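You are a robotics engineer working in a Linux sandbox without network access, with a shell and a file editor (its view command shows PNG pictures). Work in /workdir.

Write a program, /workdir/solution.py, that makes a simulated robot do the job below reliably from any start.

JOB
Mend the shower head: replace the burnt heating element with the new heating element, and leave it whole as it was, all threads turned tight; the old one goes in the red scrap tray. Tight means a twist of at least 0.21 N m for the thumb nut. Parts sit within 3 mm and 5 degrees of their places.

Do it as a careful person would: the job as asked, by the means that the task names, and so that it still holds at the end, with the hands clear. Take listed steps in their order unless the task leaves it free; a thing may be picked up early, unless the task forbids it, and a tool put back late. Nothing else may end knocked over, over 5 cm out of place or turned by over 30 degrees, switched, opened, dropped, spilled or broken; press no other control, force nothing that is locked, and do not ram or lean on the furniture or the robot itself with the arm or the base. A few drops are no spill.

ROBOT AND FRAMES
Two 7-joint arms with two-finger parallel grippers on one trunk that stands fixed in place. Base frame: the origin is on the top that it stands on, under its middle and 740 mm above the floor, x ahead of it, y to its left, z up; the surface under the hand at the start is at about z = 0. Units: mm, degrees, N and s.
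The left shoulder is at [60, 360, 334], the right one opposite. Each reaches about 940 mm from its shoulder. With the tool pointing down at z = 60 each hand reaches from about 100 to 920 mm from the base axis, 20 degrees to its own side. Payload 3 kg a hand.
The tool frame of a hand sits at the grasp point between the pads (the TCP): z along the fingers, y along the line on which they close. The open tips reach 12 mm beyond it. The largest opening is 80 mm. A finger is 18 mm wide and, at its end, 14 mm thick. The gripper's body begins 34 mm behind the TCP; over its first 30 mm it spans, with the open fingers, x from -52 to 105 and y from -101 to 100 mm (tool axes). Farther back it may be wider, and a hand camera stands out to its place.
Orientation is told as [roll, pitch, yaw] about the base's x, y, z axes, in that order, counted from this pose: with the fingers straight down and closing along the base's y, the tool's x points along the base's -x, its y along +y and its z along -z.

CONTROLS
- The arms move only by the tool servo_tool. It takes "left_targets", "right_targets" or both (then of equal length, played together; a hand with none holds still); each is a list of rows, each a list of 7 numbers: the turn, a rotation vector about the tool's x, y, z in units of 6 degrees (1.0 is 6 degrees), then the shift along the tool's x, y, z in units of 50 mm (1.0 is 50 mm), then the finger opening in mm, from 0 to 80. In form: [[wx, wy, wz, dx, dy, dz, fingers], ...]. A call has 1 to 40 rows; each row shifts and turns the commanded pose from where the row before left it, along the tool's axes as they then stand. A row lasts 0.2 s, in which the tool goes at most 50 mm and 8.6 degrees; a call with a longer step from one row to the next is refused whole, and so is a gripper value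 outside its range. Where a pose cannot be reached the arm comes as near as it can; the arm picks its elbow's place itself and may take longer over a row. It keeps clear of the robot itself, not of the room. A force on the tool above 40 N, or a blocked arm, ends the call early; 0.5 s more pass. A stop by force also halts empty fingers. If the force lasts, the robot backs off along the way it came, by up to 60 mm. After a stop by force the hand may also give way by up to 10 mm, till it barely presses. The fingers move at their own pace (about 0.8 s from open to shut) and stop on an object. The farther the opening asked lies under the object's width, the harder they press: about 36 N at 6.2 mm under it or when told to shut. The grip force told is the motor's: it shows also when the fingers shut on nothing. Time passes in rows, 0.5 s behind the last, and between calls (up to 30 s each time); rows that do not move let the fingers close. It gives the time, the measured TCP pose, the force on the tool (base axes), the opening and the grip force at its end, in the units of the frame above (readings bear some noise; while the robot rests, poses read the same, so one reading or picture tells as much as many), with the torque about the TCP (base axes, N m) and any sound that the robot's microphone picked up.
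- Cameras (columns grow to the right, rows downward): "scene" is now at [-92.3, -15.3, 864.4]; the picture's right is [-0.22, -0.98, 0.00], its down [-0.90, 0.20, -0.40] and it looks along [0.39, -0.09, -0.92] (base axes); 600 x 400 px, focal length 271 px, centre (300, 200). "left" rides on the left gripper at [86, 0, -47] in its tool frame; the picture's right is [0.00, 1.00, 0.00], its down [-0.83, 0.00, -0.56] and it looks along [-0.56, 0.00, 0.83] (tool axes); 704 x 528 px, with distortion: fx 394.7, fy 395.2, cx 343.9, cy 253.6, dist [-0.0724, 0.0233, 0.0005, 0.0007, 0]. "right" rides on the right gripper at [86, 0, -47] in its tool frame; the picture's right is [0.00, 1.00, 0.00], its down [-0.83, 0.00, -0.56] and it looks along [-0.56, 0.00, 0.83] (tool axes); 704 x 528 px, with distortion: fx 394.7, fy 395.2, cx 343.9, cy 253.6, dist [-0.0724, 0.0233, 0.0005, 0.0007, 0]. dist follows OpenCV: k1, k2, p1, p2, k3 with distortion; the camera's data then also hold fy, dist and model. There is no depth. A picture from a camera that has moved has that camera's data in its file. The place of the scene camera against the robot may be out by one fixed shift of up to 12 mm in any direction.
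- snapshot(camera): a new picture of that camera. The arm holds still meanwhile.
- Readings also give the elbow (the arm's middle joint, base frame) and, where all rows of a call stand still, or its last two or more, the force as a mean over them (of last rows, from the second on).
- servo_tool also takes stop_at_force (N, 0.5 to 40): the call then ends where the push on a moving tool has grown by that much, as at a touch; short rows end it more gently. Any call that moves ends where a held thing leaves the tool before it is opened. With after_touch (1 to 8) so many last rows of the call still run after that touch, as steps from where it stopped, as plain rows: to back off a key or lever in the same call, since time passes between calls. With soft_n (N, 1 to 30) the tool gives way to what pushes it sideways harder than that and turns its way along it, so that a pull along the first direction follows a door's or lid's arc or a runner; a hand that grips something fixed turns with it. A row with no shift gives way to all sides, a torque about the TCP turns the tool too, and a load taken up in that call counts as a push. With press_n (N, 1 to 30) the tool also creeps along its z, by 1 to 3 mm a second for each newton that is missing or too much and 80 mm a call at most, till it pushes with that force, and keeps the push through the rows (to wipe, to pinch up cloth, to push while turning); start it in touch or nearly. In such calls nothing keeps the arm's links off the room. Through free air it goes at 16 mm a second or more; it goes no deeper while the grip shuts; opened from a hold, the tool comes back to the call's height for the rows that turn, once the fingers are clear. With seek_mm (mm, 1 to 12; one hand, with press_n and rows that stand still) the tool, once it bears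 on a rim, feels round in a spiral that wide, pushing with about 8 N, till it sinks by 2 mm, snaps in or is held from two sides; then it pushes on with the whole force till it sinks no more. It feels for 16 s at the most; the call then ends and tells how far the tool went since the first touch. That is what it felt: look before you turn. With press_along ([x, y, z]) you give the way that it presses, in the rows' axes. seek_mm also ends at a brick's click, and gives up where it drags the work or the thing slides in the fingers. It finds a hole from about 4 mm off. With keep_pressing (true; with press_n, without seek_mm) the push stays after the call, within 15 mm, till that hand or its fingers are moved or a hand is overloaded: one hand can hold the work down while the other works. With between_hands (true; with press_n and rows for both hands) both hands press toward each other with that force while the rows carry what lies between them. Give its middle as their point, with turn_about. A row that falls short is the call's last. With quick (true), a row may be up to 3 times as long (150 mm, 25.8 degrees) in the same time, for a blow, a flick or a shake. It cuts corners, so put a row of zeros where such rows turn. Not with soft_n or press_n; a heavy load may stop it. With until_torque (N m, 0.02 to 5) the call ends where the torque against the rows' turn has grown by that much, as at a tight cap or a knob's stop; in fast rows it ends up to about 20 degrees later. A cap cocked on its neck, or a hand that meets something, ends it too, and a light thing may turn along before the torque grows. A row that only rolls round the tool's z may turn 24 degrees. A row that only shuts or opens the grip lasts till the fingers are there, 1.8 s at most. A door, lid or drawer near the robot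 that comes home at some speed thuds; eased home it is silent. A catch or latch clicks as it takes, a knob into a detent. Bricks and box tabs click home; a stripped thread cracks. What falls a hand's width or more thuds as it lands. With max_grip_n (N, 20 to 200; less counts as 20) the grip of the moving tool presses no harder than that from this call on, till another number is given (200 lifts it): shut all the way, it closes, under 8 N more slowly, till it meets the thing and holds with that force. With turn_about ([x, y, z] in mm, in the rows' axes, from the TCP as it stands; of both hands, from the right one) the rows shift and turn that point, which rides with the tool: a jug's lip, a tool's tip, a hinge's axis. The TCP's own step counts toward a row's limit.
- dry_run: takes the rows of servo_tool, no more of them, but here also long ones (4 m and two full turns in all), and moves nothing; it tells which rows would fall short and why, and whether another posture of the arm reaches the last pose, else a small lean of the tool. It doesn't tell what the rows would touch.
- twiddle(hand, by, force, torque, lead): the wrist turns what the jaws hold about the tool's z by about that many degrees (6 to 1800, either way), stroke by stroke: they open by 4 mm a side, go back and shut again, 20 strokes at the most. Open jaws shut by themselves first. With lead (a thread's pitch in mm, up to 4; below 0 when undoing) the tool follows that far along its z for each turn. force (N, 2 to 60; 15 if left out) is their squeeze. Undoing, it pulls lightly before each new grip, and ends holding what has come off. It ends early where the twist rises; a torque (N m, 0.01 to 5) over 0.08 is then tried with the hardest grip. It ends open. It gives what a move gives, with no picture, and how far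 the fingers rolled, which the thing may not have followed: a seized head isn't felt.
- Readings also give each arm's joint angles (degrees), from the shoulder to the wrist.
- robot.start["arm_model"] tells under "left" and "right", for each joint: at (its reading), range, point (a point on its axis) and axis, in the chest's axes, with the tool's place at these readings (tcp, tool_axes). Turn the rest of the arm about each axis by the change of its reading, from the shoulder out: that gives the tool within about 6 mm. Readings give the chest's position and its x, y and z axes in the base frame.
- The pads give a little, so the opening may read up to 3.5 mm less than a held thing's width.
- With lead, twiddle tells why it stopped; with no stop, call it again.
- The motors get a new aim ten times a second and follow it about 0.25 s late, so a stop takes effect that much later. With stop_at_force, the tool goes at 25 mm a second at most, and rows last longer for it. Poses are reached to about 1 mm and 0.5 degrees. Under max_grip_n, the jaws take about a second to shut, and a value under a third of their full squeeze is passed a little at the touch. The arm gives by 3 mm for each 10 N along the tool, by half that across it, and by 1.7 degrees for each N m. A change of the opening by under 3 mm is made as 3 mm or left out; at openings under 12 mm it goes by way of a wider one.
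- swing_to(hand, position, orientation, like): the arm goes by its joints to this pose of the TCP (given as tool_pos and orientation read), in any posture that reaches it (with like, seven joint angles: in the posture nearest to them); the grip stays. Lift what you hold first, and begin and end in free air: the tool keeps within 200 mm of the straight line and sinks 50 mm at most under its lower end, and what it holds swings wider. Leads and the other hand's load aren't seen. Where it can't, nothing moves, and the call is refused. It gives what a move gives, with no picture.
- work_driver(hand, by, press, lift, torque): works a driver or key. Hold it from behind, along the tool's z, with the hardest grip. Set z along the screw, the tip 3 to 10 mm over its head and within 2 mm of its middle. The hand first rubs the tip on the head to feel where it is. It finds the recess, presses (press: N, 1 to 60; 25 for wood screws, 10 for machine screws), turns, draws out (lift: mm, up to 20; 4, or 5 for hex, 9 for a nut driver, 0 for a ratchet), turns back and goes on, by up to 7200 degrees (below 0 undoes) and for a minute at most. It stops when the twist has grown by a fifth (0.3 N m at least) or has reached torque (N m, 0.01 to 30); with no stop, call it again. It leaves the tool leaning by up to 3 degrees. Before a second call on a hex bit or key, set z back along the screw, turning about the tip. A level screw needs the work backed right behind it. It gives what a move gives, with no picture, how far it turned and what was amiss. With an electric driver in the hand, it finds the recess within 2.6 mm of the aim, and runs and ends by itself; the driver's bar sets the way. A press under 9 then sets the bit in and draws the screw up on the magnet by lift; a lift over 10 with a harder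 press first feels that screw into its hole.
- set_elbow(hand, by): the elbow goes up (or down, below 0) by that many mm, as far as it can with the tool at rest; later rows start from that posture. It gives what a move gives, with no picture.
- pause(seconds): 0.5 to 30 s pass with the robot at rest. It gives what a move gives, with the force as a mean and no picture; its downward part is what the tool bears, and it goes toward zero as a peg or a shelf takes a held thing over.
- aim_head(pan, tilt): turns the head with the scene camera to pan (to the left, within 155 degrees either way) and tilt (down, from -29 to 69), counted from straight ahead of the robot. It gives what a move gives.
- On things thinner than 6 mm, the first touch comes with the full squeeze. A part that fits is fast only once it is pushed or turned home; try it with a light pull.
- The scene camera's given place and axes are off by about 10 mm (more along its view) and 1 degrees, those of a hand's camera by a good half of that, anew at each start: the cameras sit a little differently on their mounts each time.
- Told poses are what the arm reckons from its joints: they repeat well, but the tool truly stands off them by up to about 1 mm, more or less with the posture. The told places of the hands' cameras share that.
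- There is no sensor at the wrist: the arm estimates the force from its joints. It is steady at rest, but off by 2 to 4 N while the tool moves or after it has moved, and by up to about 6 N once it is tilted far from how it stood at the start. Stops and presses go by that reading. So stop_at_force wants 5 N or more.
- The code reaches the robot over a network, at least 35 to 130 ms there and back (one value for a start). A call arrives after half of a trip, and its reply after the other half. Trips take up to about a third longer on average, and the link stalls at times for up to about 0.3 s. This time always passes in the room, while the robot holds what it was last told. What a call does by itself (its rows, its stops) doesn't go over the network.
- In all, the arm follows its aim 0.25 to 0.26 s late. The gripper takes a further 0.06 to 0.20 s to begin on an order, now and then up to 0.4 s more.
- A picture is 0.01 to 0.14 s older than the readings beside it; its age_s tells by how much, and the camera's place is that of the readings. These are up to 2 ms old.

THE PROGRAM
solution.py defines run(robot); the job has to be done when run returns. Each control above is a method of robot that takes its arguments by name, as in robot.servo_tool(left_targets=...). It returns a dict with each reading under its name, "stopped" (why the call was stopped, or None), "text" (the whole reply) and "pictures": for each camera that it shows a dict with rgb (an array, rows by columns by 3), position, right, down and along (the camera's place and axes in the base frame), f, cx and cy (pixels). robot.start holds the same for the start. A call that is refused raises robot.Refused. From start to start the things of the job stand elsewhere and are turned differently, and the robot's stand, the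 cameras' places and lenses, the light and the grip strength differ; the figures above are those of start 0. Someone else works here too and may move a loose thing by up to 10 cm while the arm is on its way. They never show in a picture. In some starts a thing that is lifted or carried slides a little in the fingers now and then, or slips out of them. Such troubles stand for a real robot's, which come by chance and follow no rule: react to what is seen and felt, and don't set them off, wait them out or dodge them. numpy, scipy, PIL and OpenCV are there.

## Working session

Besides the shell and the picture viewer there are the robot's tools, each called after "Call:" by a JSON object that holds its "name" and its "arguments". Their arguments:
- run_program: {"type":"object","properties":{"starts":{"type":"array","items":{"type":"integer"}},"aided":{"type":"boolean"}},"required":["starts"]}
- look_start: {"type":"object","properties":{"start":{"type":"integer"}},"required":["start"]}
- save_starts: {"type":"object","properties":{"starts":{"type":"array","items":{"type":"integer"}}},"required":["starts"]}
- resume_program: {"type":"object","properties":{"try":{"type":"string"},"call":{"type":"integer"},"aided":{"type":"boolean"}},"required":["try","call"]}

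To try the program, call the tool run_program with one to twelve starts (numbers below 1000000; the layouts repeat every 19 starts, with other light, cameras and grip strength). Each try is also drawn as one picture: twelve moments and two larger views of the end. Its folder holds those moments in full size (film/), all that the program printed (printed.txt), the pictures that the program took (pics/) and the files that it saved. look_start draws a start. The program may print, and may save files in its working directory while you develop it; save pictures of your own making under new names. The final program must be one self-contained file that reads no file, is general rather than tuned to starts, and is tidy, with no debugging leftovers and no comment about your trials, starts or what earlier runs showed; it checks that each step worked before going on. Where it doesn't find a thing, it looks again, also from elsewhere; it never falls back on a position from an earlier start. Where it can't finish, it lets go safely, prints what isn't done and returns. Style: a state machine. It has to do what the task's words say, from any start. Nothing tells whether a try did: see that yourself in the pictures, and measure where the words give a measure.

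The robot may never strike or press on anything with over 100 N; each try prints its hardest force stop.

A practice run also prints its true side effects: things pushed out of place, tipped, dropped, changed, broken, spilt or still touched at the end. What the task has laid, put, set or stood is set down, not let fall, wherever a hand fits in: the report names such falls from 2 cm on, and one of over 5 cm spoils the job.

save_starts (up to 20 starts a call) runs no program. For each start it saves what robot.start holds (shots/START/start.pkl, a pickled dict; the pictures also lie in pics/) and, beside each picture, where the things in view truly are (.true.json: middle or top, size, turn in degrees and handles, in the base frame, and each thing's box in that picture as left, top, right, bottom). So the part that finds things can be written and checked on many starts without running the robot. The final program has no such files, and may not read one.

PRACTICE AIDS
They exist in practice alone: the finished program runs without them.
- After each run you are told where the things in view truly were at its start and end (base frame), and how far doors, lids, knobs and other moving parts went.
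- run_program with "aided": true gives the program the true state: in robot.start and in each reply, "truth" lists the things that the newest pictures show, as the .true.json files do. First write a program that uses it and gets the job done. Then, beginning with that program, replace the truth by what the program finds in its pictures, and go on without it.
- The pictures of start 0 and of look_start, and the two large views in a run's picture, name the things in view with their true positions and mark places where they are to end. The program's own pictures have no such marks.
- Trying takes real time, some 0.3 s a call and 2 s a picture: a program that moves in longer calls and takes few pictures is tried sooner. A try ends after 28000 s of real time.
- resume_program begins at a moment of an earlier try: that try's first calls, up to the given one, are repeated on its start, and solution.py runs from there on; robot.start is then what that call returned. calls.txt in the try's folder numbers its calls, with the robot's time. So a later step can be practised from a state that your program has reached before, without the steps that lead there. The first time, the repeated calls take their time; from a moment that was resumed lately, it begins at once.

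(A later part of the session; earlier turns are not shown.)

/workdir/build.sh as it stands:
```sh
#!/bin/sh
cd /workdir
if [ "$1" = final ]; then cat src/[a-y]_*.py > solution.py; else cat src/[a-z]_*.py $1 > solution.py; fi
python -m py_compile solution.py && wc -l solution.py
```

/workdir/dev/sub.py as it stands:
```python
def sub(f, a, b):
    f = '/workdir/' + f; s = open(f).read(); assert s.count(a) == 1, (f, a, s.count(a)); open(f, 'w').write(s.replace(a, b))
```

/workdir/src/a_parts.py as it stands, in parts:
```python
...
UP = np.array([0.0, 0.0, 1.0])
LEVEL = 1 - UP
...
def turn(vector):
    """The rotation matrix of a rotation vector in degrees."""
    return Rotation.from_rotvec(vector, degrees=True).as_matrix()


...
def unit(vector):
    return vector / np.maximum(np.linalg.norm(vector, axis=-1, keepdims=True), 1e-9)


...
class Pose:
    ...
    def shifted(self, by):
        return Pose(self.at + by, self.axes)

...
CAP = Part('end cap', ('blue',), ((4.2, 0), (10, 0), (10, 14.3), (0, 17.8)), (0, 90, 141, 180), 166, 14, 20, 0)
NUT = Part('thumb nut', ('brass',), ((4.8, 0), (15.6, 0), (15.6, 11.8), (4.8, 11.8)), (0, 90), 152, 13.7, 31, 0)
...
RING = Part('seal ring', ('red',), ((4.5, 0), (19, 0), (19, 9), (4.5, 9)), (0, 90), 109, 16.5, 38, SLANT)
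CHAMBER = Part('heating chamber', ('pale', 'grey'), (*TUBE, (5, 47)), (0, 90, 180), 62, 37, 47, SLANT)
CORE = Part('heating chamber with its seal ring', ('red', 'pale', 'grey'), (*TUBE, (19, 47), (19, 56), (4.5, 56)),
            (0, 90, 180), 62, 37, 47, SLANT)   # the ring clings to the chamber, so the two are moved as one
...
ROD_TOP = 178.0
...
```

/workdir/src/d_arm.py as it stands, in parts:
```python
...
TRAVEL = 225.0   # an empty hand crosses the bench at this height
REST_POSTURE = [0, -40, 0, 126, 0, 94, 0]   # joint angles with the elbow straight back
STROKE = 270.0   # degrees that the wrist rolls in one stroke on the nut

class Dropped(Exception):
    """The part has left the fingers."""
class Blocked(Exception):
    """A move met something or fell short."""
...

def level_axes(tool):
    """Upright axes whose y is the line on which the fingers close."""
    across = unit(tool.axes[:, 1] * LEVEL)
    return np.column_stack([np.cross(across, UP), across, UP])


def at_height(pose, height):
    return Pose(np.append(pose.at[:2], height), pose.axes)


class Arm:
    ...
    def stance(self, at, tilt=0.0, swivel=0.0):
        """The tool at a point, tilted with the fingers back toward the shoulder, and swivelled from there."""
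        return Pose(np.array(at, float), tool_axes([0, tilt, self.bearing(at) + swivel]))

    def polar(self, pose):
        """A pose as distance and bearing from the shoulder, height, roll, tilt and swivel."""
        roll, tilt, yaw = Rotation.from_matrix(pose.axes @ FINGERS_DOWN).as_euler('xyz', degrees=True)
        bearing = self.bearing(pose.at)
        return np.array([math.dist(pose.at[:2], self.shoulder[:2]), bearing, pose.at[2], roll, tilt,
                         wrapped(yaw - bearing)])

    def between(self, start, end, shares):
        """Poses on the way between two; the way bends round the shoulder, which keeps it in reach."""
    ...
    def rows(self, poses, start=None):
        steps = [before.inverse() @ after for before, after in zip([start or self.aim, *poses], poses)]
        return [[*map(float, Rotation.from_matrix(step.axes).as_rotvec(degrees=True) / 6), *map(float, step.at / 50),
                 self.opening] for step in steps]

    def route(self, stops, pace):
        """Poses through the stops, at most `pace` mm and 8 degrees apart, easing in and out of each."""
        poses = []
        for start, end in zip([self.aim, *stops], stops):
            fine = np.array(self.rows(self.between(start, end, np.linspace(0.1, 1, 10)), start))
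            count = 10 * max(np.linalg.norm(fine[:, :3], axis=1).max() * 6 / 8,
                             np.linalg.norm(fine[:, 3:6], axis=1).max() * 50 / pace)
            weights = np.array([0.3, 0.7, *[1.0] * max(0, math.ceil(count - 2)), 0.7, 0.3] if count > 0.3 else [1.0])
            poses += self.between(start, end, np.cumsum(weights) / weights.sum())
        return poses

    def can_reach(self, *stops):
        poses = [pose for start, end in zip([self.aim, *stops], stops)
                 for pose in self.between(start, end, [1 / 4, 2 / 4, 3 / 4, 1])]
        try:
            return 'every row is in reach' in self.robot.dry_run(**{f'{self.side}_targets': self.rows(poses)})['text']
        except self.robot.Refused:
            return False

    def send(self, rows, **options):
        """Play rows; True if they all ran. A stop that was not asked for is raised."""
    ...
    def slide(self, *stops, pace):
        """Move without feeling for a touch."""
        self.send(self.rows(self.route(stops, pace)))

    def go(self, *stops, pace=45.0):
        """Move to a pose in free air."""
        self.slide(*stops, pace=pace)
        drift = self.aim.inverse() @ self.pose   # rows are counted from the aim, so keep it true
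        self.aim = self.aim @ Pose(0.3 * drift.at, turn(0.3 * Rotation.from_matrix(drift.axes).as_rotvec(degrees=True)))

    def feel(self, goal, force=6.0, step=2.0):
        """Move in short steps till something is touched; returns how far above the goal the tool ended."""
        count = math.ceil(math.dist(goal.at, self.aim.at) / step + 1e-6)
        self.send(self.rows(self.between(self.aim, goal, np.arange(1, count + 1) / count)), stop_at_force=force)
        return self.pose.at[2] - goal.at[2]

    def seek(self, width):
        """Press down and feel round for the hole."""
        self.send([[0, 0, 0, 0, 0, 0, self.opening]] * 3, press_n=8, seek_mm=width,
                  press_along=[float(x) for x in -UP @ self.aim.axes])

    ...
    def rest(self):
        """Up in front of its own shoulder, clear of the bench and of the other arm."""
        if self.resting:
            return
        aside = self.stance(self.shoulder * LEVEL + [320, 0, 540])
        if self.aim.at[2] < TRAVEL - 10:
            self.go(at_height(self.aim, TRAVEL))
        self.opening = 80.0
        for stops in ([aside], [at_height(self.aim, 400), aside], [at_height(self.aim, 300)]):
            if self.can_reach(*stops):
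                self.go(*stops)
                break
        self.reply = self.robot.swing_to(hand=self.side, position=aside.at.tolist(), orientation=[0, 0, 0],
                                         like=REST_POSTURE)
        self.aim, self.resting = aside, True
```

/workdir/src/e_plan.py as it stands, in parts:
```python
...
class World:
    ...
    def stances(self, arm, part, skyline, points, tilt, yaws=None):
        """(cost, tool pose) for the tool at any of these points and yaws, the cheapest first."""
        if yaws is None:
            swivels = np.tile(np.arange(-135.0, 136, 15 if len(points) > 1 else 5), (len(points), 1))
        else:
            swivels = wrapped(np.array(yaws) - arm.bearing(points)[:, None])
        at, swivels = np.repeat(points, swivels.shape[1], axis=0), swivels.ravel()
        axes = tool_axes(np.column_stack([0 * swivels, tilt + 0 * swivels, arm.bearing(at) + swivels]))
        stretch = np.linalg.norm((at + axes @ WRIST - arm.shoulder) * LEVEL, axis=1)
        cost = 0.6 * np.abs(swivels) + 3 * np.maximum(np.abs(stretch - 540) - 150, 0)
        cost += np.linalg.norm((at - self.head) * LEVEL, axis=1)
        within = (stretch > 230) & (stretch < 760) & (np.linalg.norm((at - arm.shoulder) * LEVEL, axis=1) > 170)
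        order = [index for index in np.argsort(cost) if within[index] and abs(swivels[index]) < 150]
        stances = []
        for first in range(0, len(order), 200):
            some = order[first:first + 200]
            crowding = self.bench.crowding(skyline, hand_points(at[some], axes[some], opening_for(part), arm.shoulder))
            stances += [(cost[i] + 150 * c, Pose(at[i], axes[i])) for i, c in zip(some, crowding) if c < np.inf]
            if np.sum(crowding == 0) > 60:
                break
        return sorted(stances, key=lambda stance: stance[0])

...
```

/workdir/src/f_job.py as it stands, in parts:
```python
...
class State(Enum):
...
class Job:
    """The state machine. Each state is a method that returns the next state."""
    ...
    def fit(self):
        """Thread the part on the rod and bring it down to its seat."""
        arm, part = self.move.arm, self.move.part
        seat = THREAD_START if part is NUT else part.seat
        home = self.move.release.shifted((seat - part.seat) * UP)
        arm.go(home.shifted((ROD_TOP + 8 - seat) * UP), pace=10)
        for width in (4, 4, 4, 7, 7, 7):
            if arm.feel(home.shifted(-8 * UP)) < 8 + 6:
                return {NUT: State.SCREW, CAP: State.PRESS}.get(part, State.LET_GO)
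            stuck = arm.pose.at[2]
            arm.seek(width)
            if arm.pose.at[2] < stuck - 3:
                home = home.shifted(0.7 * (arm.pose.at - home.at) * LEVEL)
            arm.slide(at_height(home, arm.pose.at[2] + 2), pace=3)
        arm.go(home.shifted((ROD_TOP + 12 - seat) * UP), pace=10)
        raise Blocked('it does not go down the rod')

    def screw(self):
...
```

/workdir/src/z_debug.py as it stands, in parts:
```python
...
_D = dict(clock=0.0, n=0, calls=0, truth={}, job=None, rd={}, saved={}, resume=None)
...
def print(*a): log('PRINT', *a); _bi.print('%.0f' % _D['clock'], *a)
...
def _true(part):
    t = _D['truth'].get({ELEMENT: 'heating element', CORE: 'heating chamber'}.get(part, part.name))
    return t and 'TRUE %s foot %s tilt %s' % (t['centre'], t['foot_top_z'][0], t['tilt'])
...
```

```bash
cd /workdir; cat > /tmp/e.py <<'EOF'
import sys; sys.path.insert(0,'/workdir/dev')
from sub import sub
sub('src/d_arm.py', '''        count = math.ceil(math.dist(goal.at, self.aim.at) / step + 1e-6)
        self.send(self.rows(self.between(self.aim, goal, np.arange(1, count + 1) / count)), stop_at_force=force)
        return self.pose.at[2] - goal.at[2]
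''', '''        start, way = self.aim, goal.at - self.aim.at
        count = math.ceil(np.linalg.norm(way) / step + 1e-6)
        self.send(self.rows(self.between(start, goal, np.arange(1, count + 1) / count)), stop_at_force=force)
        if "on the row's line" in self.reply['text']:   # a touch leaves the aim on its way, as far as the tool got
            self.aim, = self.between(start, goal, [(self.pose.at - start.at) @ way / (way @ way)])
        return self.pose.at[2] - goal.at[2]
''')
sub('src/d_arm.py', '''        poses = [pose for start, end in zip([self.aim, *stops], stops)
                 for pose in self.between(start, end, [1 / 4, 2 / 4, 3 / 4, 1])]
''', '''        poses = []
        for start, end in zip([self.aim, *stops], stops):
            _, bearing, _, _, _, swivel = np.abs(self.polar(end) - self.polar(start))
            count = 2 + int(max(bearing / 12, swivel / 40))
            poses += self.between(start, end, np.arange(1, count + 1) / count)
''')
sub('src/d_arm.py', '''REST_POSTURE = [0, -40, 0, 126, 0, 94, 0]   # joint angles with the elbow straight back
''', '''ASIDE = 25.0     # a resting arm is swung outward by that many degrees
REST_POSTURE = [-ASIDE, -40, 0, 126, 0, 94, 0]   # its joint angles, with the elbow straight back
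''')
sub('src/d_arm.py', '''        """Up in front of its own shoulder, clear of the bench and of the other arm."""
        if self.resting:
            return
        aside = self.stance(self.shoulder * LEVEL + [320, 0, 540])
''', '''        """Up and aside, clear of the bench and of the other arm."""
        if self.resting:
            return
        yaw = math.copysign(ASIDE, self.shoulder[1])
        aside = self.stance(self.shoulder * LEVEL + turn(yaw * UP) @ [320, 0, 540])
''')
sub('src/d_arm.py', "orientation=[0, 0, 0],", "orientation=[0, 0, yaw],")
sub('src/d_arm.py', '''def level_axes(tool):
    """Upright axes whose y is the line on which the fingers close."""
    across = unit(tool.axes[:, 1] * LEVEL)
    return np.column_stack([np.cross(across, UP), across, UP])


''', '')
sub('src/f_job.py', '''        arm.go(home.shifted((ROD_TOP + 8 - seat) * UP), pace=10)
        for width in (4, 4, 4, 7, 7, 7):
            if arm.feel(home.shifted(-8 * UP)) < 8 + 6:
                return {NUT: State.SCREW, CAP: State.PRESS}.get(part, State.LET_GO)
            stuck = arm.pose.at[2]
            arm.seek(width)
            if arm.pose.at[2] < stuck - 3:
                home = home.shifted(0.7 * (arm.pose.at - home.at) * LEVEL)
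            arm.slide(at_height(home, arm.pose.at[2] + 2), pace=3)
        arm.go(home.shifted((ROD_TOP + 12 - seat) * UP), pace=10)
        raise Blocked('it does not go down the rod')
''', '''        clear = home.at[2] + ROD_TOP + 8 - seat
        arm.go(at_height(home, clear), pace=10)
        slack = 6.0
        for width in (4, 4, 4, 4, 7, 7):
            if arm.feel(home.shifted(-8 * UP)) < 8 + slack:
                return {NUT: State.SCREW, CAP: State.PRESS}.get(part, State.LET_GO)
            stuck = arm.pose.at[2]
            arm.seek(width)
            if arm.pose.at[2] < stuck - 3:
                home, lift = home.shifted(0.7 * (arm.pose.at - home.at) * LEVEL), 2
            else:   # it is caught and needs a new run, or it has slid down in the fingers and is seated
                slack, lift = min(14, (ROD_TOP - seat) / 2), 20
            arm.slide(at_height(home, min(arm.pose.at[2] + lift, clear)), pace=4)
        arm.go(at_height(home, clear + 4), pace=10)
        raise Blocked('it does not go down the rod')
''')
EOF
python /tmp/e.py; grep -n "level_axes" src/*; cat dev/t5.py | head -60
```

```text
exec(open('dev/lib.py').read())
import json,time,types,sys
ims=[]
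for k in ([int(a) for a in sys.argv[1:]] or range(19)):
    st=pickle.load(open('shots/%d/start.pkl'%k,'rb')); v=View(st['pictures']['scene']); t0=time.time()
    tr={t['name']:t for t in json.load(open('shots/%d/pics/000_scene.true.json'%k))['things']}
    rb=types.SimpleNamespace(start=st); arms=[Arm(rb,'left'),Arm(rb,'right')]
    H=np.array(tr['spray head']['centre'])*[1,1,0]
    v.camera=v.camera.shifted(H-find_head(v))
    el=upright(*tr['heating element']['centre'][:2]); tray=find_tray(v,BENCH_MIDDLE,550)
    b=Bench(v,H,[(el.at,18),(tray.at,70)],[a.shoulder for a in arms])
    w=World(arms,b,H,tray); w.loose[ELEMENT]=el; out=[]
    im=np.dstack([np.clip(b.furniture+b.robot,0,255),np.clip(b.elbow_room*4,0,90),v.shows(['mat'],b.GRID)*40]).astype(np.uint8)[::-1,::-1].copy()
    px=lambda p:(int((800-p[1])/4),int((800-p[0])/4))
    cv2.circle(im,px(el.at),4,(0,255,255),-1); cv2.circle(im,px(tray.at),13,(0,0,255),-1)
    while (tasks:=w.tasks()) and len(out)<22:
        for part,goal in tasks:
            m=next(w.moves(part,goal),None)
            if m: break
        if not m: out.append('NONE '+tasks[0][0].name); break
        out.append('%s%s%s %d'%(m.arm.side[0].upper(),part.name.split()[-1][:2],'*'*(m.goal is not goal)+'!'*((part,goal)!=tasks[0]),m.cost))
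        w.forget(part)
        if m.goal is Place.ROD: w.stack+=(part,)
        else: w.loose[part]=settled(part,m.put,0); cv2.circle(im,px(m.release.at),int(part.radius/4),(255,255,255),-1)
        t=m.grasp if part is ELEMENT else m.release
        if goal is not Place.ROD or part is ELEMENT: cv2.line(im,px(t.at),px(t(WRIST if part.tilt else [0,60,0])),(255,0,255) if m.arm.side=='left' else (255,255,0))
    print(k,*out,round(time.time()-t0,1),sep='|')
    ims.append(im)
sheet(ims,4)
```

```bash
cd /workdir; cat > /tmp/e.py <<'EOF'
import sys; sys.path.insert(0,'/workdir/dev')
from sub import sub
sub('src/e_plan.py', '''        cost += np.linalg.norm((at - self.head) * LEVEL, axis=1)
''', '''        cost += np.linalg.norm((at - self.head) * LEVEL, axis=1)
        cost += 4 * np.maximum(220 - np.linalg.norm(at * LEVEL, axis=1), 0)   # the mast hinders the arms
''')
EOF
python /tmp/e.py; ./build.sh; cat dev/lib.py | head -30; time python dev/t5.py
```

```text
1568 solution.py
import glob, pickle, os, numpy as np, cv2
np.set_printoptions(suppress=True, linewidth=160, precision=2)
for f in sorted(glob.glob('/workdir/src/[a-y]_*.py')): exec(compile(open(f).read(), f, 'exec'))
def ld(f, mount=None):
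    f = sorted(glob.glob(f))[0]; d = pickle.load(open(f, 'rb'))
    if d['pic']['rgb'].ndim < 3: d['pic']['rgb'] = cv2.imdecode(d['pic']['rgb'], 1)
    if mount is None: mount = d['mount'] if 'mount' in d else M0['left' if '_left_' in f else 'right']
    v = View(d['pic'], mount); v.T = {t['name']: t for t in d['truth'] or []}; v.rd = d['rd']; v.f = f; v.heads = d.get('heads')
    return v
M0 = {'left': np.array([-0.06,0.27,0.39,-4.19,1.91,-0.98]), 'right': np.array([-0.31,0.19,-0.06,-5.26,2.2,-5.82])}
def draw(v, items, size=380, pad=1.5, text=''):
    part, pose = items[0]
    c = v.pixels(pose(part.height / 2 * UP)); r = max(12, pad * max(part.radius, part.height/2) * v.focal[0] / np.linalg.norm(pose(part.height / 2 * UP) - v.camera.at))
    s = size / (2 * r); A = np.array([[s, 0, size / 2 - s * c[0]], [0, s, size / 2 - s * c[1]]])
    im = cv2.warpAffine(np.ascontiguousarray(v.rgb[:, :, ::-1]), A, (size, size), flags=cv2.INTER_CUBIC)
    for k, (part, pose) in enumerate(items):
        for p in drawn_edges(v, part, pose)[1]:
            cv2.circle(im, tuple(int(a) for a in (A @ [p[0], p[1], 1]) * 4), 5, [(255, 0, 255), (0, 255, 255)][k % 2], -1, cv2.LINE_AA, 2)
    if v.rgb.shape[1] == 704: im = cv2.rotate(im, cv2.ROTATE_180)
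    cv2.putText(im, text, (3, 14), 0, 0.45, (255, 255, 0))
    return im
def sheet(ims, cols, name='a'):
    ims = list(ims)
    while len(ims) % cols: ims.append(np.zeros_like(ims[0]))
    cv2.imwrite('/workdir/view/%s.png' % name, np.vstack([np.hstack(ims[i:i + cols]) for i in range(0, len(ims), cols)]))
0|Lca 276|Lnu 254|Rhe 209|Lsc 288|Lri 184|Rel 305|Rel 275|Lri 184|Lsc 288|Rhe 209|Lnu 248|Lca 276|4.6
1|Rca 237|Rnu 170|Rhe 466|Lsc 223|Lri 192|Rel 321|Rel 315|Lri 189|Lsc 223|Rhe 466|Rnu 170|Rca 237|4.8
2|Rca 268|Lnu 331|Rhe 602|Rsc 366|Lri 269|Rel 384|Lel 507|Lri 371|Rsc 366|Rhe 602|Lnu 331|Rca 268|4.7
3|Lca 286|Rnu 211|Lhe 637|Lsc 386|Lri 309|Rel 362|Rel 584|Lri 309|Lsc 386|Lhe 634|Rnu 211|Lca 286|5.2
4|Rca 305|Lnu 255|Rhe 212|Lsc 230|Lri 184|Rel 312|Rel 333|Lri 184|Lsc 230|Rhe 212|Lnu 249|Rca 326|4.3
5|Rca 219|Lnu 298|Rhe 606|Rsc 353|Lri 227|Rel 370|Rel 289|Lri 227|Rsc 353|Rhe 606|Lnu 295|Rca 213|5.8
6|Lca 330|Lnu 304|Lhe 429|Rsc 253|Rri 173|Rel 294|Lel 372|Rri 173|Rsc 253|Lhe 429|Lnu 304|Lca 240|3.7
7|Rca 206|Rnu 191|Rhe 537|Lsc 312|Lri 236|Rel 347|Rel 501|Lri 236|Lsc 307|Rhe 537|Rnu 191|Rca 206|5.8
8|Lca 189|Lnu 169|Lhe 512|Lsc 309|Rri 170|Rel 302|Rel 365|Rri 170|Lsc 303|Lhe 512|Lnu 169|Lca 189|4.0
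9|Rca 306|Rnu 202|Rhe 592|Lsc 398|Lri 306|Lel 378|Lel 453|Lri 303|Lsc 398|Rhe 592|Rnu 202|Rca 162|5.5
10|Rca 221|Rnu 161|Rhe 209|Lsc 342|Lri 184|Rel 309|Rel 321|Lri 184|Lsc 323|Rhe 206|Rnu 161|Rca 215|5.3
11|Rca 449|Rnu 164|Rhe 663|Rsc 482|Lri 330|Lel 323|Rel 491|Lri 330|Rsc 446|Rhe 663|Rnu 164|Rca 449|5.4
12|Lca 208|Lnu 250|Lhe 540|Rsc 349|Rri 179|Rel 299|Rel 631|Rri 179|Rsc 346|Lhe 540|Lnu 250|Lca 208|2.7
13|Rca 213|Lnu 179|Rhe 503|Lsc 330|Rri 197|Rel 314|Lel 385|Rri 191|Lsc 330|Rhe 503|Lnu 179|Rca 213|4.8
14|Lca 199|Lnu 180|Lhe 411|Rsc 216|Rri 197|Rel 313|Lel 579|Rri 191|Rsc 213|Lhe 411|Lnu 177|Lca 199|4.3
15|Lca 210|Lnu 223|Lhe 484|Lsc 359|Rri 242|Rel 301|Rel 392|Rri 236|Lsc 359|Lhe 484|Lnu 220|Lca 210|3.4
16|Lca 244|Lnu 167|Lhe 493|Rsc 260|Lri 209|Lel 365|Rel 205|Lri 209|Rsc 260|Lhe 493|Lnu 167|Lca 241|6.2
17|Rca 312|Rnu 235|Lhe 423|Rsc 247|Lri 184|Rel 317|Rel 366|Lri 184|Rsc 247|Lhe 423|Rnu 385|Rca 261|5.4
18|Rca 152|Lnu 179|Lhe 429|Rsc 259|Lri 268|Rel 308|Rel 251|Lri 268|Rsc 256|Lhe 429|Lnu 179|Rca 152|5.1
real	1m31.688s
user	1m31.066s
sys	0m0.507s
```

```bash
cd /workdir; python -c "
import cv2
im=cv2.imread('view/a.png'); print(im.shape); cv2.imwrite('view/b.png', cv2.resize(im,None,fx=0.75,fy=0.75,interpolation=cv2.INTER_AREA))"
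```

```text
(1205, 1604, 3)
```

View /workdir/view/b.png

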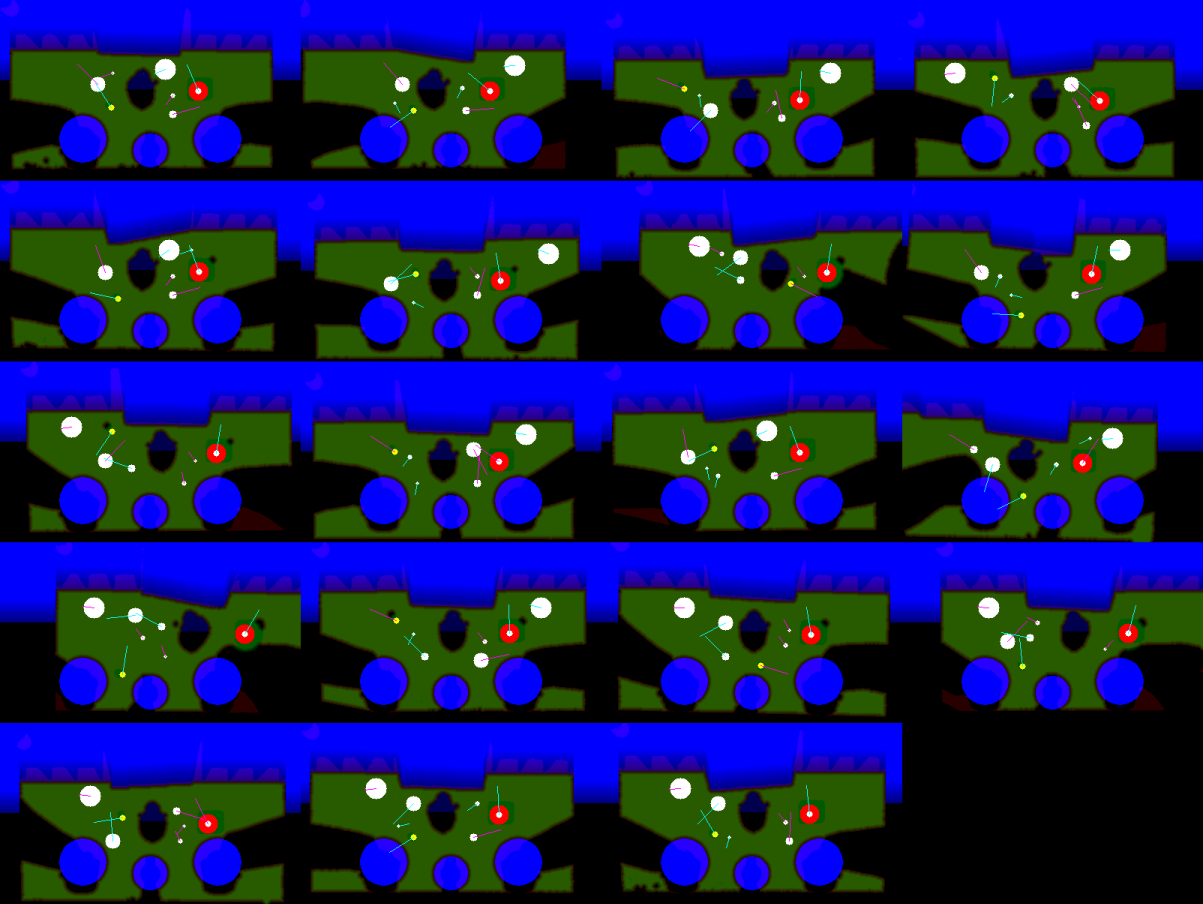

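```bash
cd /workdir; cat > dev/drop.py <<'EOF'

# practice probe: let parts go at random points of a carry, to try the recovery
PATIENCE = 40
_P_DROP = dict(default=0.3)
_carry0 = Job.carry
def _carry(self):
    if 'rng' not in _D: _D['rng'] = np.random.default_rng(int(abs(self.robot.start['left_tool_pos'][0] * 10 + self.robot.start['right_tool_pos'][1] * 1000))); _D['dropped'] = Counter()
    rng, move = _D['rng'], self.move; arm = move.arm
    if _D['resume'] or rng.random() > _P_DROP.get(move.part.name, _P_DROP['default']) or _D['dropped'][move.part] >= 1 or move.part in (CHAMBER, RING): return _carry0(self)
    _D['dropped'][move.part] += 1
    send0, n, which = arm.send, [0], rng.choice([2, 2, 3])
    def send(rows, **o):
        n[0] += 1
        if n[0] != which: return send0(rows, **o)
        k = int(rng.integers(min(3, len(rows) - 1), max(4, len(rows) - 2))); rows = [list(r) for r in rows[:k + 2]]
        for r in rows[k:]: r[6] = move.part.width + 8
        arm.holding = None; arm.opening = move.part.width + 8; send0(rows)
        self.robot.pause(seconds=2)
        rep = self.robot.snapshot(camera='scene')
        print('DROP', move.part.name[-12:], arm.pose.at.round(), _true(move.part))
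        raise Dropped()
    arm.send = send
    try: return _carry0(self)
    finally: del arm.send
Job.carry = _carry
EOF
./build.sh dev/drop.py
```

```text
1593 solution.py
```

Call:
{"name": "run_program", "arguments": {"starts": [1,5,8,9,13,14,15,16], "aided": true}}

```text
start 1: the program ran to its end; ended at 209 s after 119 calls; force stops 0; side effects: du nut is still touched; picture: runs/045_start1/film.png
truly, at the start (base frame, mm): heating element middle [209.0, 197.0, 21.0], turned 29.0 degrees; spray head middle [270.0, 90.0, 120.0], turned -90.0 degrees; thumb nut middle [270.0, 90.0, 158.0], turned -90.0 degrees; end cap middle [270.0, 90.0, 175.0], turned -90.0 degrees; scrap top [320.0, -210.0, 4.0], turned -90.0 degrees; washer tin middle [640.0, 550.0, 159.0], turned -90.0 degrees; shower leaflet middle [610.0, 81.0, 133.0], turned -100.0 degrees; putty tin middle [640.0, -430.0, 146.0], turned -90.0 degrees
truly, at the end (base frame, mm): heating element middle [209.0, 197.0, 21.0], turned 29.0 degrees; spray head middle [270.0, 90.0, 120.0], turned -90.0 degrees; thumb nut middle [270.0, 90.0, 172.0], turned 178.0 degrees; end cap middle [389.0, -101.0, 9.0], turned -117.0 degrees; scrap top [320.0, -210.0, 4.0], turned -90.0 degrees; shower leaflet middle [610.0, 81.0, 133.0], turned -100.0 degrees; red scrap tray middle [320.0, -210.0, 14.0], turned -90.0 degrees
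209 Traceback (most recent call last):
  File "solution.py", line 1567, in run
    else: Job(_Spy(robot)).run()
          ~~~~~~~~~~~~~~~~~~~~^^
  File "solution.py", line 1121, in run
    state = getattr(self, state.name.lower())()
  File "solution.py", line 1591, in _carry
    try: return _carry0(self)
                ~~~~~~~^^^^^^
  File "solution.py", line 1540, in g
    _save(self, name); t0 = _tm.process_time()
    ~~~~~^^^^^^^^^^^^
  File "solution.py", line 1516, in _save
    b = _io.BytesIO(); _P(b, 4).dump(job)
                       ~~~~~~~~~~~~~^^^^^
AttributeError: Can't get local object '_carry.<locals>.send'

start 5: the program ran to its end; ended at 129 s after 101 calls; force stops 0; side effects: none; picture: runs/045_start5/film.png
truly, at the start (base frame, mm): heating element middle [302.0, 185.0, 21.0], turned -169.0 degrees; spray head middle [220.0, 40.0, 120.0], turned -90.0 degrees; thumb nut middle [220.0, 40.0, 158.0], turned -90.0 degrees; end cap middle [220.0, 40.0, 175.0], turned -90.0 degrees; scrap top [270.0, -260.0, 4.0], turned -90.0 degrees; putty tin middle [590.0, -480.0, 146.0], turned -90.0 degrees; shower leaflet middle [537.0, 51.0, 133.0], turned -92.0 degrees; washer tin middle [590.0, 500.0, 159.0], turned -90.0 degrees
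truly, at the end (base frame, mm): heating element middle [302.0, 185.0, 21.0], turned -169.0 degrees; spray head middle [220.0, 40.0, 120.0], turned -90.0 degrees; thumb nut middle [220.0, 40.0, 158.0], turned -90.0 degrees; end cap middle [151.0, 178.0, 9.0], turned -3.0 degrees; scrap top [270.0, -260.0, 4.0], turned -90.0 degrees; shower leaflet middle [537.0, 51.0, 133.0], turned -92.0 degrees
98 a pose is out of reach
98 a pose is out of reach
99 a pose is out of reach
100 a pose is out of reach
101 a pose is out of reach
101 a pose is out of reach
102 a pose is out of reach
103 a pose is out of reach
104 a pose is out of reach
104 a pose is out of reach
105 a pose is out of reach
106 a pose is out of reach
107 a pose is out of reach
107 a pose is out of reach
108 a pose is out of reach
109 a pose is out of reach
110 a pose is out of reach
110 a pose is out of reach
111 a pose is out of reach
112 a pose is out of reach
113 a pose is out of reach
114 a pose is out of reach
114 a pose is out of reach
115 a pose is out of reach
116 a pose is out of reach
117 a pose is out of reach
117 a pose is out of reach
118 a pose is out of reach
119 a pose is out of reach
120 a pose is out of reach
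120 a pose is out of reach
121 a pose is out of reach
122 a pose is out of reach
123 a pose is out of reach
123 a pose is out of reach
124 a pose is out of reach
125 a pose is out of reach
126 a pose is out of reach
126 a pose is out of reach
127 a pose is out of reach
128 a pose is out of reach
129 While letting go: a pose is out of reach
129 Given up: a pose is out of reach.
129 Not done: the burnt element is still in the shower head.
129 Not in the head: new heating element, end cap

start 8: the program ran to its end; ended at 297 s after 153 calls; force stops 0; side effects: du screen is still touched; picture: runs/045_start8/film.png
truly, at the start (base frame, mm): heating element middle [428.0, 202.0, 21.0], turned 119.0 degrees; spray head middle [270.0, -60.0, 120.0], turned -90.0 degrees; thumb nut middle [270.0, -60.0, 158.0], turned -90.0 degrees; end cap middle [270.0, -60.0, 175.0], turned -90.0 degrees; scrap top [320.0, -360.0, 4.0], turned -90.0 degrees; washer tin middle [640.0, 400.0, 159.0], turned -90.0 degrees; shower leaflet middle [573.0, -92.0, 133.0], turned -91.0 degrees
truly, at the end (base frame, mm): heating element middle [428.0, 202.0, 21.0], turned 119.0 degrees; seal ring middle [270.0, -60.0, 114.0], turned -90.0 degrees; filter screen middle [271.0, -61.0, 126.0], turned -91.0 degrees; spray head middle [451.0, 420.0, 32.0], turned -14.0 degrees; thumb nut middle [151.0, -180.0, 6.0], turned 32.0 degrees; end cap middle [270.0, -240.0, 9.0], turned -82.0 degrees; scrap top [320.0, -360.0, 4.0], turned -90.0 degrees; shower leaflet middle [573.0, -92.0, 133.0], turned -91.0 degrees; red scrap tray middle [320.0, -360.0, 14.0], turned -90.0 degrees
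297 Traceback (most recent call last):
  File "solution.py", line 1567, in run
    else: Job(_Spy(robot)).run()
          ~~~~~~~~~~~~~~~~~~~~^^
  File "solution.py", line 1121, in run
    state = getattr(self, state.name.lower())()
  File "solution.py", line 1591, in _carry
    try: return _carry0(self)
                ~~~~~~~^^^^^^
  File "solution.py", line 1540, in g
    _save(self, name); t0 = _tm.process_time()
    ~~~~~^^^^^^^^^^^^
  File "solution.py", line 1516, in _save
    b = _io.BytesIO(); _P(b, 4).dump(job)
                       ~~~~~~~~~~~~~^^^^^
AttributeError: Can't get local object '_carry.<locals>.send'

start 9: the program ran to its end; ended at 74 s after 46 calls; force stops 0; side effects: du cap is still touched; picture: runs/045_start9/film.png
truly, at the start (base frame, mm): heating element middle [319.0, 299.0, 21.0], turned 25.0 degrees; spray head middle [220.0, 40.0, 120.0], turned -90.0 degrees; thumb nut middle [220.0, 40.0, 158.0], turned -90.0 degrees; end cap middle [220.0, 40.0, 175.0], turned -90.0 degrees; scrap top [270.0, -260.0, 4.0], turned -90.0 degrees; shower leaflet middle [529.0, 11.0, 133.0], turned -92.0 degrees; washer tin middle [590.0, 500.0, 159.0], turned -90.0 degrees; putty tin middle [590.0, -480.0, 146.0], turned -90.0 degrees
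truly, at the end (base frame, mm): heating element middle [319.0, 299.0, 21.0], turned 25.0 degrees; spray head middle [220.0, 40.0, 120.0], turned -90.0 degrees; thumb nut middle [220.0, 40.0, 158.0], turned -90.0 degrees; end cap middle [220.0, 40.0, 175.0], turned -90.0 degrees; shower leaflet middle [529.0, 11.0, 133.0], turned -92.0 degrees; red scrap tray middle [270.0, -260.0, 14.0], turned -90.0 degrees
74 Traceback (most recent call last):
  File "solution.py", line 1567, in run
    else: Job(_Spy(robot)).run()
          ~~~~~~~~~~~~~~~~~~~~^^
  File "solution.py", line 1121, in run
    state = getattr(self, state.name.lower())()
  File "solution.py", line 1591, in _carry
    try: return _carry0(self)
                ~~~~~~~^^^^^^
  File "solution.py", line 1540, in g
    _save(self, name); t0 = _tm.process_time()
    ~~~~~^^^^^^^^^^^^
  File "solution.py", line 1516, in _save
    b = _io.BytesIO(); _P(b, 4).dump(job)
                       ~~~~~~~~~~~~~^^^^^
AttributeError: Can't get local object '_carry.<locals>.send'

start 13: the program ran to its end; ended at 69 s after 44 calls; force stops 0; side effects: du cap is still touched; picture: runs/045_start13/film.png
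truly, at the start (base frame, mm): heating element middle [384.0, 290.0, 21.0], turned -13.0 degrees; spray head middle [270.0, -10.0, 120.0], turned -90.0 degrees; thumb nut middle [270.0, -10.0, 158.0], turned -90.0 degrees; end cap middle [270.0, -10.0, 175.0], turned -90.0 degrees; scrap top [320.0, -310.0, 4.0], turned -90.0 degrees; washer tin middle [640.0, 450.0, 159.0], turned -90.0 degrees; putty tin middle [640.0, -530.0, 146.0], turned -90.0 degrees; shower leaflet middle [560.0, -9.0, 133.0], turned -92.0 degrees; red scrap tray middle [320.0, -310.0, 14.0], turned -90.0 degrees; grease tin middle [640.0, 580.0, 139.0], turned -90.0 degrees
truly, at the end (base frame, mm): heating element middle [384.0, 290.0, 21.0], turned -13.0 degrees; spray head middle [270.0, -10.0, 120.0], turned -90.0 degrees; thumb nut middle [270.0, -10.0, 158.0], turned -90.0 degrees; end cap middle [270.0, -10.0, 175.0], turned -90.0 degrees; shower leaflet middle [560.0, -9.0, 133.0], turned -92.0 degrees; red scrap tray middle [320.0, -310.0, 14.0], turned -90.0 degrees
69 Traceback (most recent call last):
  File "solution.py", line 1567, in run
    else: Job(_Spy(robot)).run()
          ~~~~~~~~~~~~~~~~~~~~^^
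  File "solution.py", line 1121, in run
    state = getattr(self, state.name.lower())()
  File "solution.py", line 1591, in _carry
    try: return _carry0(self)
                ~~~~~~~^^^^^^
  File "solution.py", line 1540, in g
    _save(self, name); t0 = _tm.process_time()
    ~~~~~^^^^^^^^^^^^
  File "solution.py", line 1516, in _save
    b = _io.BytesIO(); _P(b, 4).dump(job)
                       ~~~~~~~~~~~~~^^^^^
AttributeError: Can't get local object '_carry.<locals>.send'

start 14: the program ran to its end; ended at 301 s after 159 calls; force stops 0; side effects: du screen is still touched; picture: runs/045_start14/film.png
truly, at the start (base frame, mm): heating element middle [144.0, -50.0, 21.0], turned 17.0 degrees; spray head middle [270.0, -10.0, 120.0], turned -90.0 degrees; thumb nut middle [270.0, -10.0, 158.0], turned -90.0 degrees; end cap middle [270.0, -10.0, 175.0], turned -90.0 degrees; scrap top [320.0, -310.0, 4.0], turned -90.0 degrees; putty tin middle [640.0, -530.0, 146.0], turned -90.0 degrees; shower leaflet middle [598.0, -4.0, 133.0], turned -93.0 degrees; washer tin middle [640.0, 450.0, 159.0], turned -90.0 degrees
truly, at the end (base frame, mm): heating element middle [144.0, -50.0, 21.0], turned 17.0 degrees; filter screen middle [270.0, -10.0, 126.0], turned -90.0 degrees; spray head middle [151.0, 160.0, 32.0], turned -55.0 degrees; thumb nut middle [271.0, 161.0, 6.0], turned 31.0 degrees; end cap middle [210.0, -180.0, 9.0], turned -104.0 degrees; scrap top [320.0, -310.0, 4.0], turned -90.0 degrees; shower leaflet middle [598.0, -4.0, 133.0], turned -93.0 degrees; red scrap tray middle [320.0, -310.0, 14.0], turned -90.0 degrees
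301 Traceback (most recent call last):
  File "solution.py", line 1567, in run
    else: Job(_Spy(robot)).run()
          ~~~~~~~~~~~~~~~~~~~~^^
  File "solution.py", line 1121, in run
    state = getattr(self, state.name.lower())()
  File "solution.py", line 1591, in _carry
    try: return _carry0(self)
                ~~~~~~~^^^^^^
  File "solution.py", line 1540, in g
    _save(self, name); t0 = _tm.process_time()
    ~~~~~^^^^^^^^^^^^
  File "solution.py", line 1516, in _save
    b = _io.BytesIO(); _P(b, 4).dump(job)
                       ~~~~~~~~~~~~~^^^^^
AttributeError: Can't get local object '_carry.<locals>.send'

start 15: the program ran to its end; ended at 205 s after 125 calls; force stops 0; side effects: du nut is still touched; picture: runs/045_start15/film.png
truly, at the start (base frame, mm): heating element middle [137.0, 157.0, 21.0], turned -158.0 degrees; spray head middle [270.0, -110.0, 120.0], turned -90.0 degrees; thumb nut middle [270.0, -110.0, 158.0], turned -90.0 degrees; end cap middle [270.0, -110.0, 175.0], turned -90.0 degrees; scrap top [320.0, -410.0, 4.0], turned -90.0 degrees; shower leaflet middle [549.0, -91.0, 133.0], turned -93.0 degrees; red scrap tray middle [320.0, -410.0, 14.0], turned -90.0 degrees
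truly, at the end (base frame, mm): heating element middle [137.0, 157.0, 21.0], turned -158.0 degrees; spray head middle [270.0, -110.0, 120.0], turned -90.0 degrees; thumb nut middle [270.0, -109.0, 171.0], turned -178.0 degrees; end cap middle [190.0, 39.0, 9.0], turned -68.0 degrees; scrap top [320.0, -410.0, 4.0], turned -90.0 degrees; shower leaflet middle [549.0, -91.0, 133.0], turned -93.0 degrees; red scrap tray middle [320.0, -410.0, 14.0], turned -90.0 degrees
205 Traceback (most recent call last):
  File "solution.py", line 1567, in run
    else: Job(_Spy(robot)).run()
          ~~~~~~~~~~~~~~~~~~~~^^
  File "solution.py", line 1121, in run
    state = getattr(self, state.name.lower())()
  File "solution.py", line 1591, in _carry
    try: return _carry0(self)
                ~~~~~~~^^^^^^
  File "solution.py", line 1540, in g
    _save(self, name); t0 = _tm.process_time()
    ~~~~~^^^^^^^^^^^^
  File "solution.py", line 1516, in _save
    b = _io.BytesIO(); _P(b, 4).dump(job)
                       ~~~~~~~~~~~~~^^^^^
AttributeError: Can't get local object '_carry.<locals>.send'

start 16: the program ran to its end; ended at 439 s after 224 calls; force stops 0; side effects: du element is still touched; picture: runs/045_start16/film.png
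truly, at the start (base frame, mm): heating element middle [296.0, 148.0, 21.0], turned 115.0 degrees; spray head middle [220.0, -10.0, 120.0], turned -90.0 degrees; thumb nut middle [220.0, -10.0, 158.0], turned -90.0 degrees; end cap middle [220.0, -10.0, 175.0], turned -90.0 degrees; scrap top [270.0, -310.0, 4.0], turned -90.0 degrees; shower leaflet middle [575.0, -4.0, 133.0], turned -86.0 degrees; putty tin middle [590.0, -530.0, 146.0], turned -90.0 degrees; washer tin middle [590.0, 450.0, 159.0], turned -90.0 degrees
truly, at the end (base frame, mm): heating element middle [298.0, 148.0, 21.0], turned 117.0 degrees; heating chamber middle [328.0, -143.0, 24.0], turned -156.0 degrees; seal ring middle [328.0, -143.0, 52.0], turned -156.0 degrees; filter screen middle [149.0, 180.0, 8.0], turned -137.0 degrees; thumb nut middle [210.0, -200.0, 6.0], turned 8.0 degrees; burnt heating element middle [261.0, -310.0, 25.0], turned -11.0 degrees; scrap top [270.0, -310.0, 4.0], turned -90.0 degrees; shower leaflet middle [575.0, -4.0, 133.0], turned -86.0 degrees; washer tin middle [590.0, 450.0, 159.0], turned -90.0 degrees
312 filter screen: something is in the way
439 Traceback (most recent call last):
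  File "solution.py", line 1567, in run
    else: Job(_Spy(robot)).run()
          ~~~~~~~~~~~~~~~~~~~~^^
  File "solution.py", line 1121, in run
    state = getattr(self, state.name.lower())()
  File "solution.py", line 1591, in _carry
    try: return _carry0(self)
                ~~~~~~~^^^^^^
  File "solution.py", line 1540, in g
    _save(self, name); t0 = _tm.process_time()
    ~~~~~^^^^^^^^^^^^
  File "solution.py", line 1516, in _save
    b = _io.BytesIO(); _P(b, 4).dump(job)
                       ~~~~~~~~~~~~~^^^^^
AttributeError: Can't get local object '_carry.<locals>.send'
```

```bash
cd /workdir; dev/lg 045 5 84 100 330 | head -24; echo; dev/lg 045 16 298 335 200 | head -24;  grep -h "  move " runs/045_start16/log.txt | sed 's/heating chamber with its seal ring/core/; s/  */ /g' | cut -c1-150; grep -h swing runs/045_start16/log.txt | head -3 | cut -c1-150
```

```text
 89.1 #54 r 40 {'saf': 8} p [151.4,178.8,43.8] o [-0.2,0.0,154.9] F [-0.9,0.3,-0.6] Tz 0.1 gap 18.6 
 90.5 #55 r 4 {'saf': 8} p [151.0,178.8,27.5] o [-0.2,0.0,154.9] F [-1.7,-0.9,0.6] Tz -0.01 gap 18.6 
 93.0 #56 r 14 {'saf': 6.0} p [151.1,178.5,14.5] o [-0.2,0.1,154.9] F [-0.5,-1.3,1.5] Tz -0.03 gap 18.6 
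 93.0 #56 LET_GO end cap
 93.9 #57 r 1 p [151.1,178.4,14.3] o [-0.2,0.1,154.9] F [-0.5,-1.0,0.8] Tz -0.03 gap 36.5 
 95.7 #58 r 6 p [150.8,178.6,89.8] o [-0.2,0.1,154.9] F [0.3,-0.9,-1.5] Tz -0.2 gap 36.5 
 95.7 #59 best end cap [150.4 179. 8.9] lean 0 1.15(0.68 0.95 0.00) | [150.5 177.9 10. ] lean 90 0.85(0.47 0.84 0.08) TRUE [151.0,178.0,9.0] foot 0.0 tilt 0
 95.7 #59 LOOK_ROUND end cap
 97.6 #60 r 6 p [151.3,178.4,203.2] o [-0.2,0.1,154.9] F [-0.3,-0.8,-0.4] Tz -0.1 gap 36.5 right hand out of reach,approached as far as the arm can: row 5 (row 5: the arm would meet the other arm; short by 12.0 mm and 0.0 degrees)
 97.6 #60 PRINT a pose is out of reach
 97.6 #60 BACK_OFF 
 97.6 #60 LOOK_ROUND 
 98.4 #61 r 4 p [151.0,178.5,202.7] o [-0.2,0.1,154.9] F [-0.2,-0.8,-0.5] Tz -0.1 gap 36.5 right hand out of reach,approached as far as the arm can: row 1 (row 1: the arm would meet the other arm; short by 3.0 mm and 0.0 degrees)
 98.4 #61 PRINT a pose is out of reach
 98.4 #61 BACK_OFF 
 98.4 #61 LOOK_ROUND 
 99.1 #62 r 4 p [151.0,178.5,202.7] o [-0.2,0.1,154.9] F [-0.2,-0.8,-0.4] Tz -0.1 gap 36.5 right hand out of reach,approached as far as the arm can: row 1 (row 1: the arm would meet the other arm; short by 3.0 mm and 0.0 degrees)
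 99.1 #62 PRINT a pose is out of reach
 99.1 #62 BACK_OFF 
 99.1 #62 LOOK_ROUND 
 99.9 #63 r 4 p [151.0,178.5,202.7] o [-0.2,0.1,154.9] F [-0.3,-0.9,-0.5] Tz -0.09 gap 36.5 right hand out of reach,approached as far as the arm can: row 1 (row 1: the arm would meet the other arm; short by 3.0 mm and 0.0 degrees)
 99.9 #63 PRINT a pose is out of reach
 99.9 #63 BACK_OFF 
 99.9 #63 LOOK_ROUND 

 298.8 #157 r 6 p [217.1,-9.2,212.1] o [0.2,46.9,65.9] F [-0.7,1.1,-1.2] Tz 0.23 gap 22.4 
 301.4 #158 r 10 p [168.8,200.4,211.6] o [0.2,47.0,4.0] F [-0.6,-0.1,-2.2] Tz -0.12 gap 22.4 
 301.4 #158 SET_DOWN filter screen
 310.0 #159 r 40 {'saf': 8} p [169.2,200.9,53.3] o [0.2,47.0,4.1] F [-1.0,1.8,-2.8] Tz 0.07 gap 22.4 
 311.5 #160 r 4 {'saf': 8} p [169.2,201.2,37.5] o [0.2,47.0,4.1] F [-1.2,1.5,-0.8] Tz 0.03 gap 22.4 
 311.5 #160 PRINT filter screen: something is in the way
 311.5 #160 BACK_OFF filter screen
 311.5 #161 dry r right hand would fall short: row 4,5,6,7,8 (row 4: the arm would meet the robot's body; short by 10.0 mm and 21.0 degrees; no clear posture reaches the last
 311.5 #162 dry r right hand would fall short: row 4,5,6,7,8,9 (row 4: the arm would meet the robot's body; short by 9.0 mm and 24.0 degrees; no clear posture reaches the la
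 311.5 #163 dry r right hand would fall short: row 3,4,5,6,7,8 (row 3: the arm would meet the robot's body; short by 1.0 mm and 5.0 degrees; no clear posture reaches the las
 311.5 #164 dry r right hand would fall short: row 3,4,5,6,7 (row 3: the arm would meet the robot's body; short by 3.0 mm and 4.0 degrees; no clear posture reaches the last p
 311.5 #165 dry r right hand would fall short: row 3,4,5,6,7,8,9 (row 3: the arm would meet the robot's body; short by 2.0 mm and 7.0 degrees; no clear posture reaches the 
 311.5 #166 dry r right hand would fall short: row 4,5,6 (row 4: the arm would meet the robot's body; short by 25.0 mm and 19.0 degrees; no clear posture reaches the last pose 
 311.5 #167 CARRY filter screen
 314.6 #168 r 6 p [169.3,200.9,49.4] o [0.2,47.0,4.0] F [-1.8,0.4,-1.5] Tz -0.25 gap 22.4 
 315.6 #169 r 2 p [169.4,200.8,52.4] o [0.2,47.0,4.0] F [-2.8,0.4,-1.9] Tz -0.22 gap 22.4 
 317.2 #170 r 5 p [149.2,180.5,51.6] o [-0.1,47.2,20.4] F [-0.2,0.6,-1.7] Tz -0.01 gap 22.4 
 317.2 #170 SET_DOWN filter screen
 318.6 #171 r 4 {'saf': 8} p [150.0,180.4,35.6] o [-0.1,47.2,20.3] F [-0.6,2.9,-1.3] Tz 0.37 gap 22.4 
 321.1 #172 r 14 {'saf': 6.0} p [149.4,180.4,22.4] o [0.1,47.0,20.6] F [-1.6,0.6,-0.6] Tz 0.16 gap 22.4 
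 321.1 #172 LET_GO filter screen
 322.1 #173 r 1 p [149.4,180.4,22.3] o [0.1,47.0,20.6] F [-1.4,0.7,-1.3] Tz 0.15 gap 41.4 
 323.9 #174 r 6 p [149.6,180.0,97.4] o [0.2,46.9,20.6] F [-0.4,1.0,-0.8] Tz 0.18 gap 41.4 
 323.9 #175 best ilter screen [148.2 180.1 8. ] lean 0 1.23(0.73 1.00 0.00) | [148.7 179.8 8. ] lean 180 0.79(0.30 0.98 0.00) TRUE [149.0,180.0,8.0] foot 0.0 tilt 0
 57.4 #40 move end cap BENCH left [219.1 -9.6 180. ] [0. 0.] -> [ 390. -200. 14.] [ 0. 45.] cost 285 cpu 2.2
 102.9 #61 move thumb nut BENCH left [219.1 -9.6 165.7] [0. 0.] -> [ 210. -200. 13.7] [ 0. -30.] cost 211 cpu 1.6
 239.5 #132 move spray head BENCH left [219.1 -9.6 152.2] [0. 0.] -> [410. 320. 64.2] [0. 0.] cost 496 cpu 1.0
 282.1 #151 move filter screen BENCH right [219.1 -9.6 137.3] [47. 0.] -> [170. 200. 19.3] [ 47. -75.] cost 262 cpu 0.7
 332.6 #181 move core BENCH left [219.1 -9.6 99. ] [47. 25.] -> [ 330. -140. 37.] [ 47. -45.] cost 215 cpu 0.4
 377.4 #200 move burnt heating element TRAY left [219.1 -9.6 99. ] [47. 15.] -> [ 261. -310. 41.] [ 47. 100.] cost 374 cpu 0.1
 423.1 #219 move new heating element ROD right [293.3 148. 36. ] [47. 35.] -> [219.1 -9.6 98. ] [ 47. -25.] cost 212 cpu 0.1
   6.3 #4     swing l [349.6, 495.3, 540.0] [-25.6, -40.5, 0.4, 125.0, 0.1, 95.6, -0.2] 
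  10.5 #7     swing r [349.7, -494.8, 540.0] [-26.2, -40.4, 0.7, 124.8, 0.6, 95.8, -0.8] 
  34.4 #23     swing l [350.2, 495.7, 539.7] [-25.3, -40.6, 0.2, 125.1, 0.0, 95.3, -0.4] 
```

```bash
cd /workdir; dev/lg 045 16 282 302 200 | head -24
```

```text
 282.1 #149 swing l [350.2,495.6,539.9] [-26.2,-40.2,0.7,124.7,0.5,95.8,-0.8] 
 282.1 #150 CHOOSE 
 282.1 #151 move filter screen BENCH right [219.1 -9.6 137.3] [47. 0.] -> [170. 200. 19.3] [ 47. -75.] cost 262 cpu 0.7
 282.1 #151 APPROACH filter screen
 288.2 #152 r 20 p [215.4,-8.1,215.0] o [0.3,47.1,66.0] F [-0.5,1.7,-2.0] Tz 0.09 gap 41.0 
 288.2 #152 GRASP filter screen
 292.2 #153 r 17 {'saf': 10} p [217.4,-8.8,150.3] o [0.4,47.0,66.0] F [0.0,0.1,-0.8] Tz 0.22 gap 41.0 
 294.0 #154 r 6 {'saf': 10} p [217.3,-8.3,140.2] o [0.4,47.0,66.0] F [0.9,1.4,-0.6] Tz 0.05 gap 41.0 
 295.2 #155 r 1 {'max_grip_n': 200} p [219.0,-9.2,140.2] o [0.2,47.0,65.8] F [3.8,-0.2,-0.7] Tz 0.1 gap 22.4 
 295.2 #155 CARRY filter screen
 297.0 #156 r 6 p [218.8,-9.1,152.1] o [0.1,46.9,65.7] F [0.2,0.0,-3.1] Tz 0.18 gap 22.4 
 298.8 #157 r 6 p [217.1,-9.2,212.1] o [0.2,46.9,65.9] F [-0.7,1.1,-1.2] Tz 0.23 gap 22.4 
 301.4 #158 r 10 p [168.8,200.4,211.6] o [0.2,47.0,4.0] F [-0.6,-0.1,-2.2] Tz -0.12 gap 22.4 
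 301.4 #158 SET_DOWN filter screen
```

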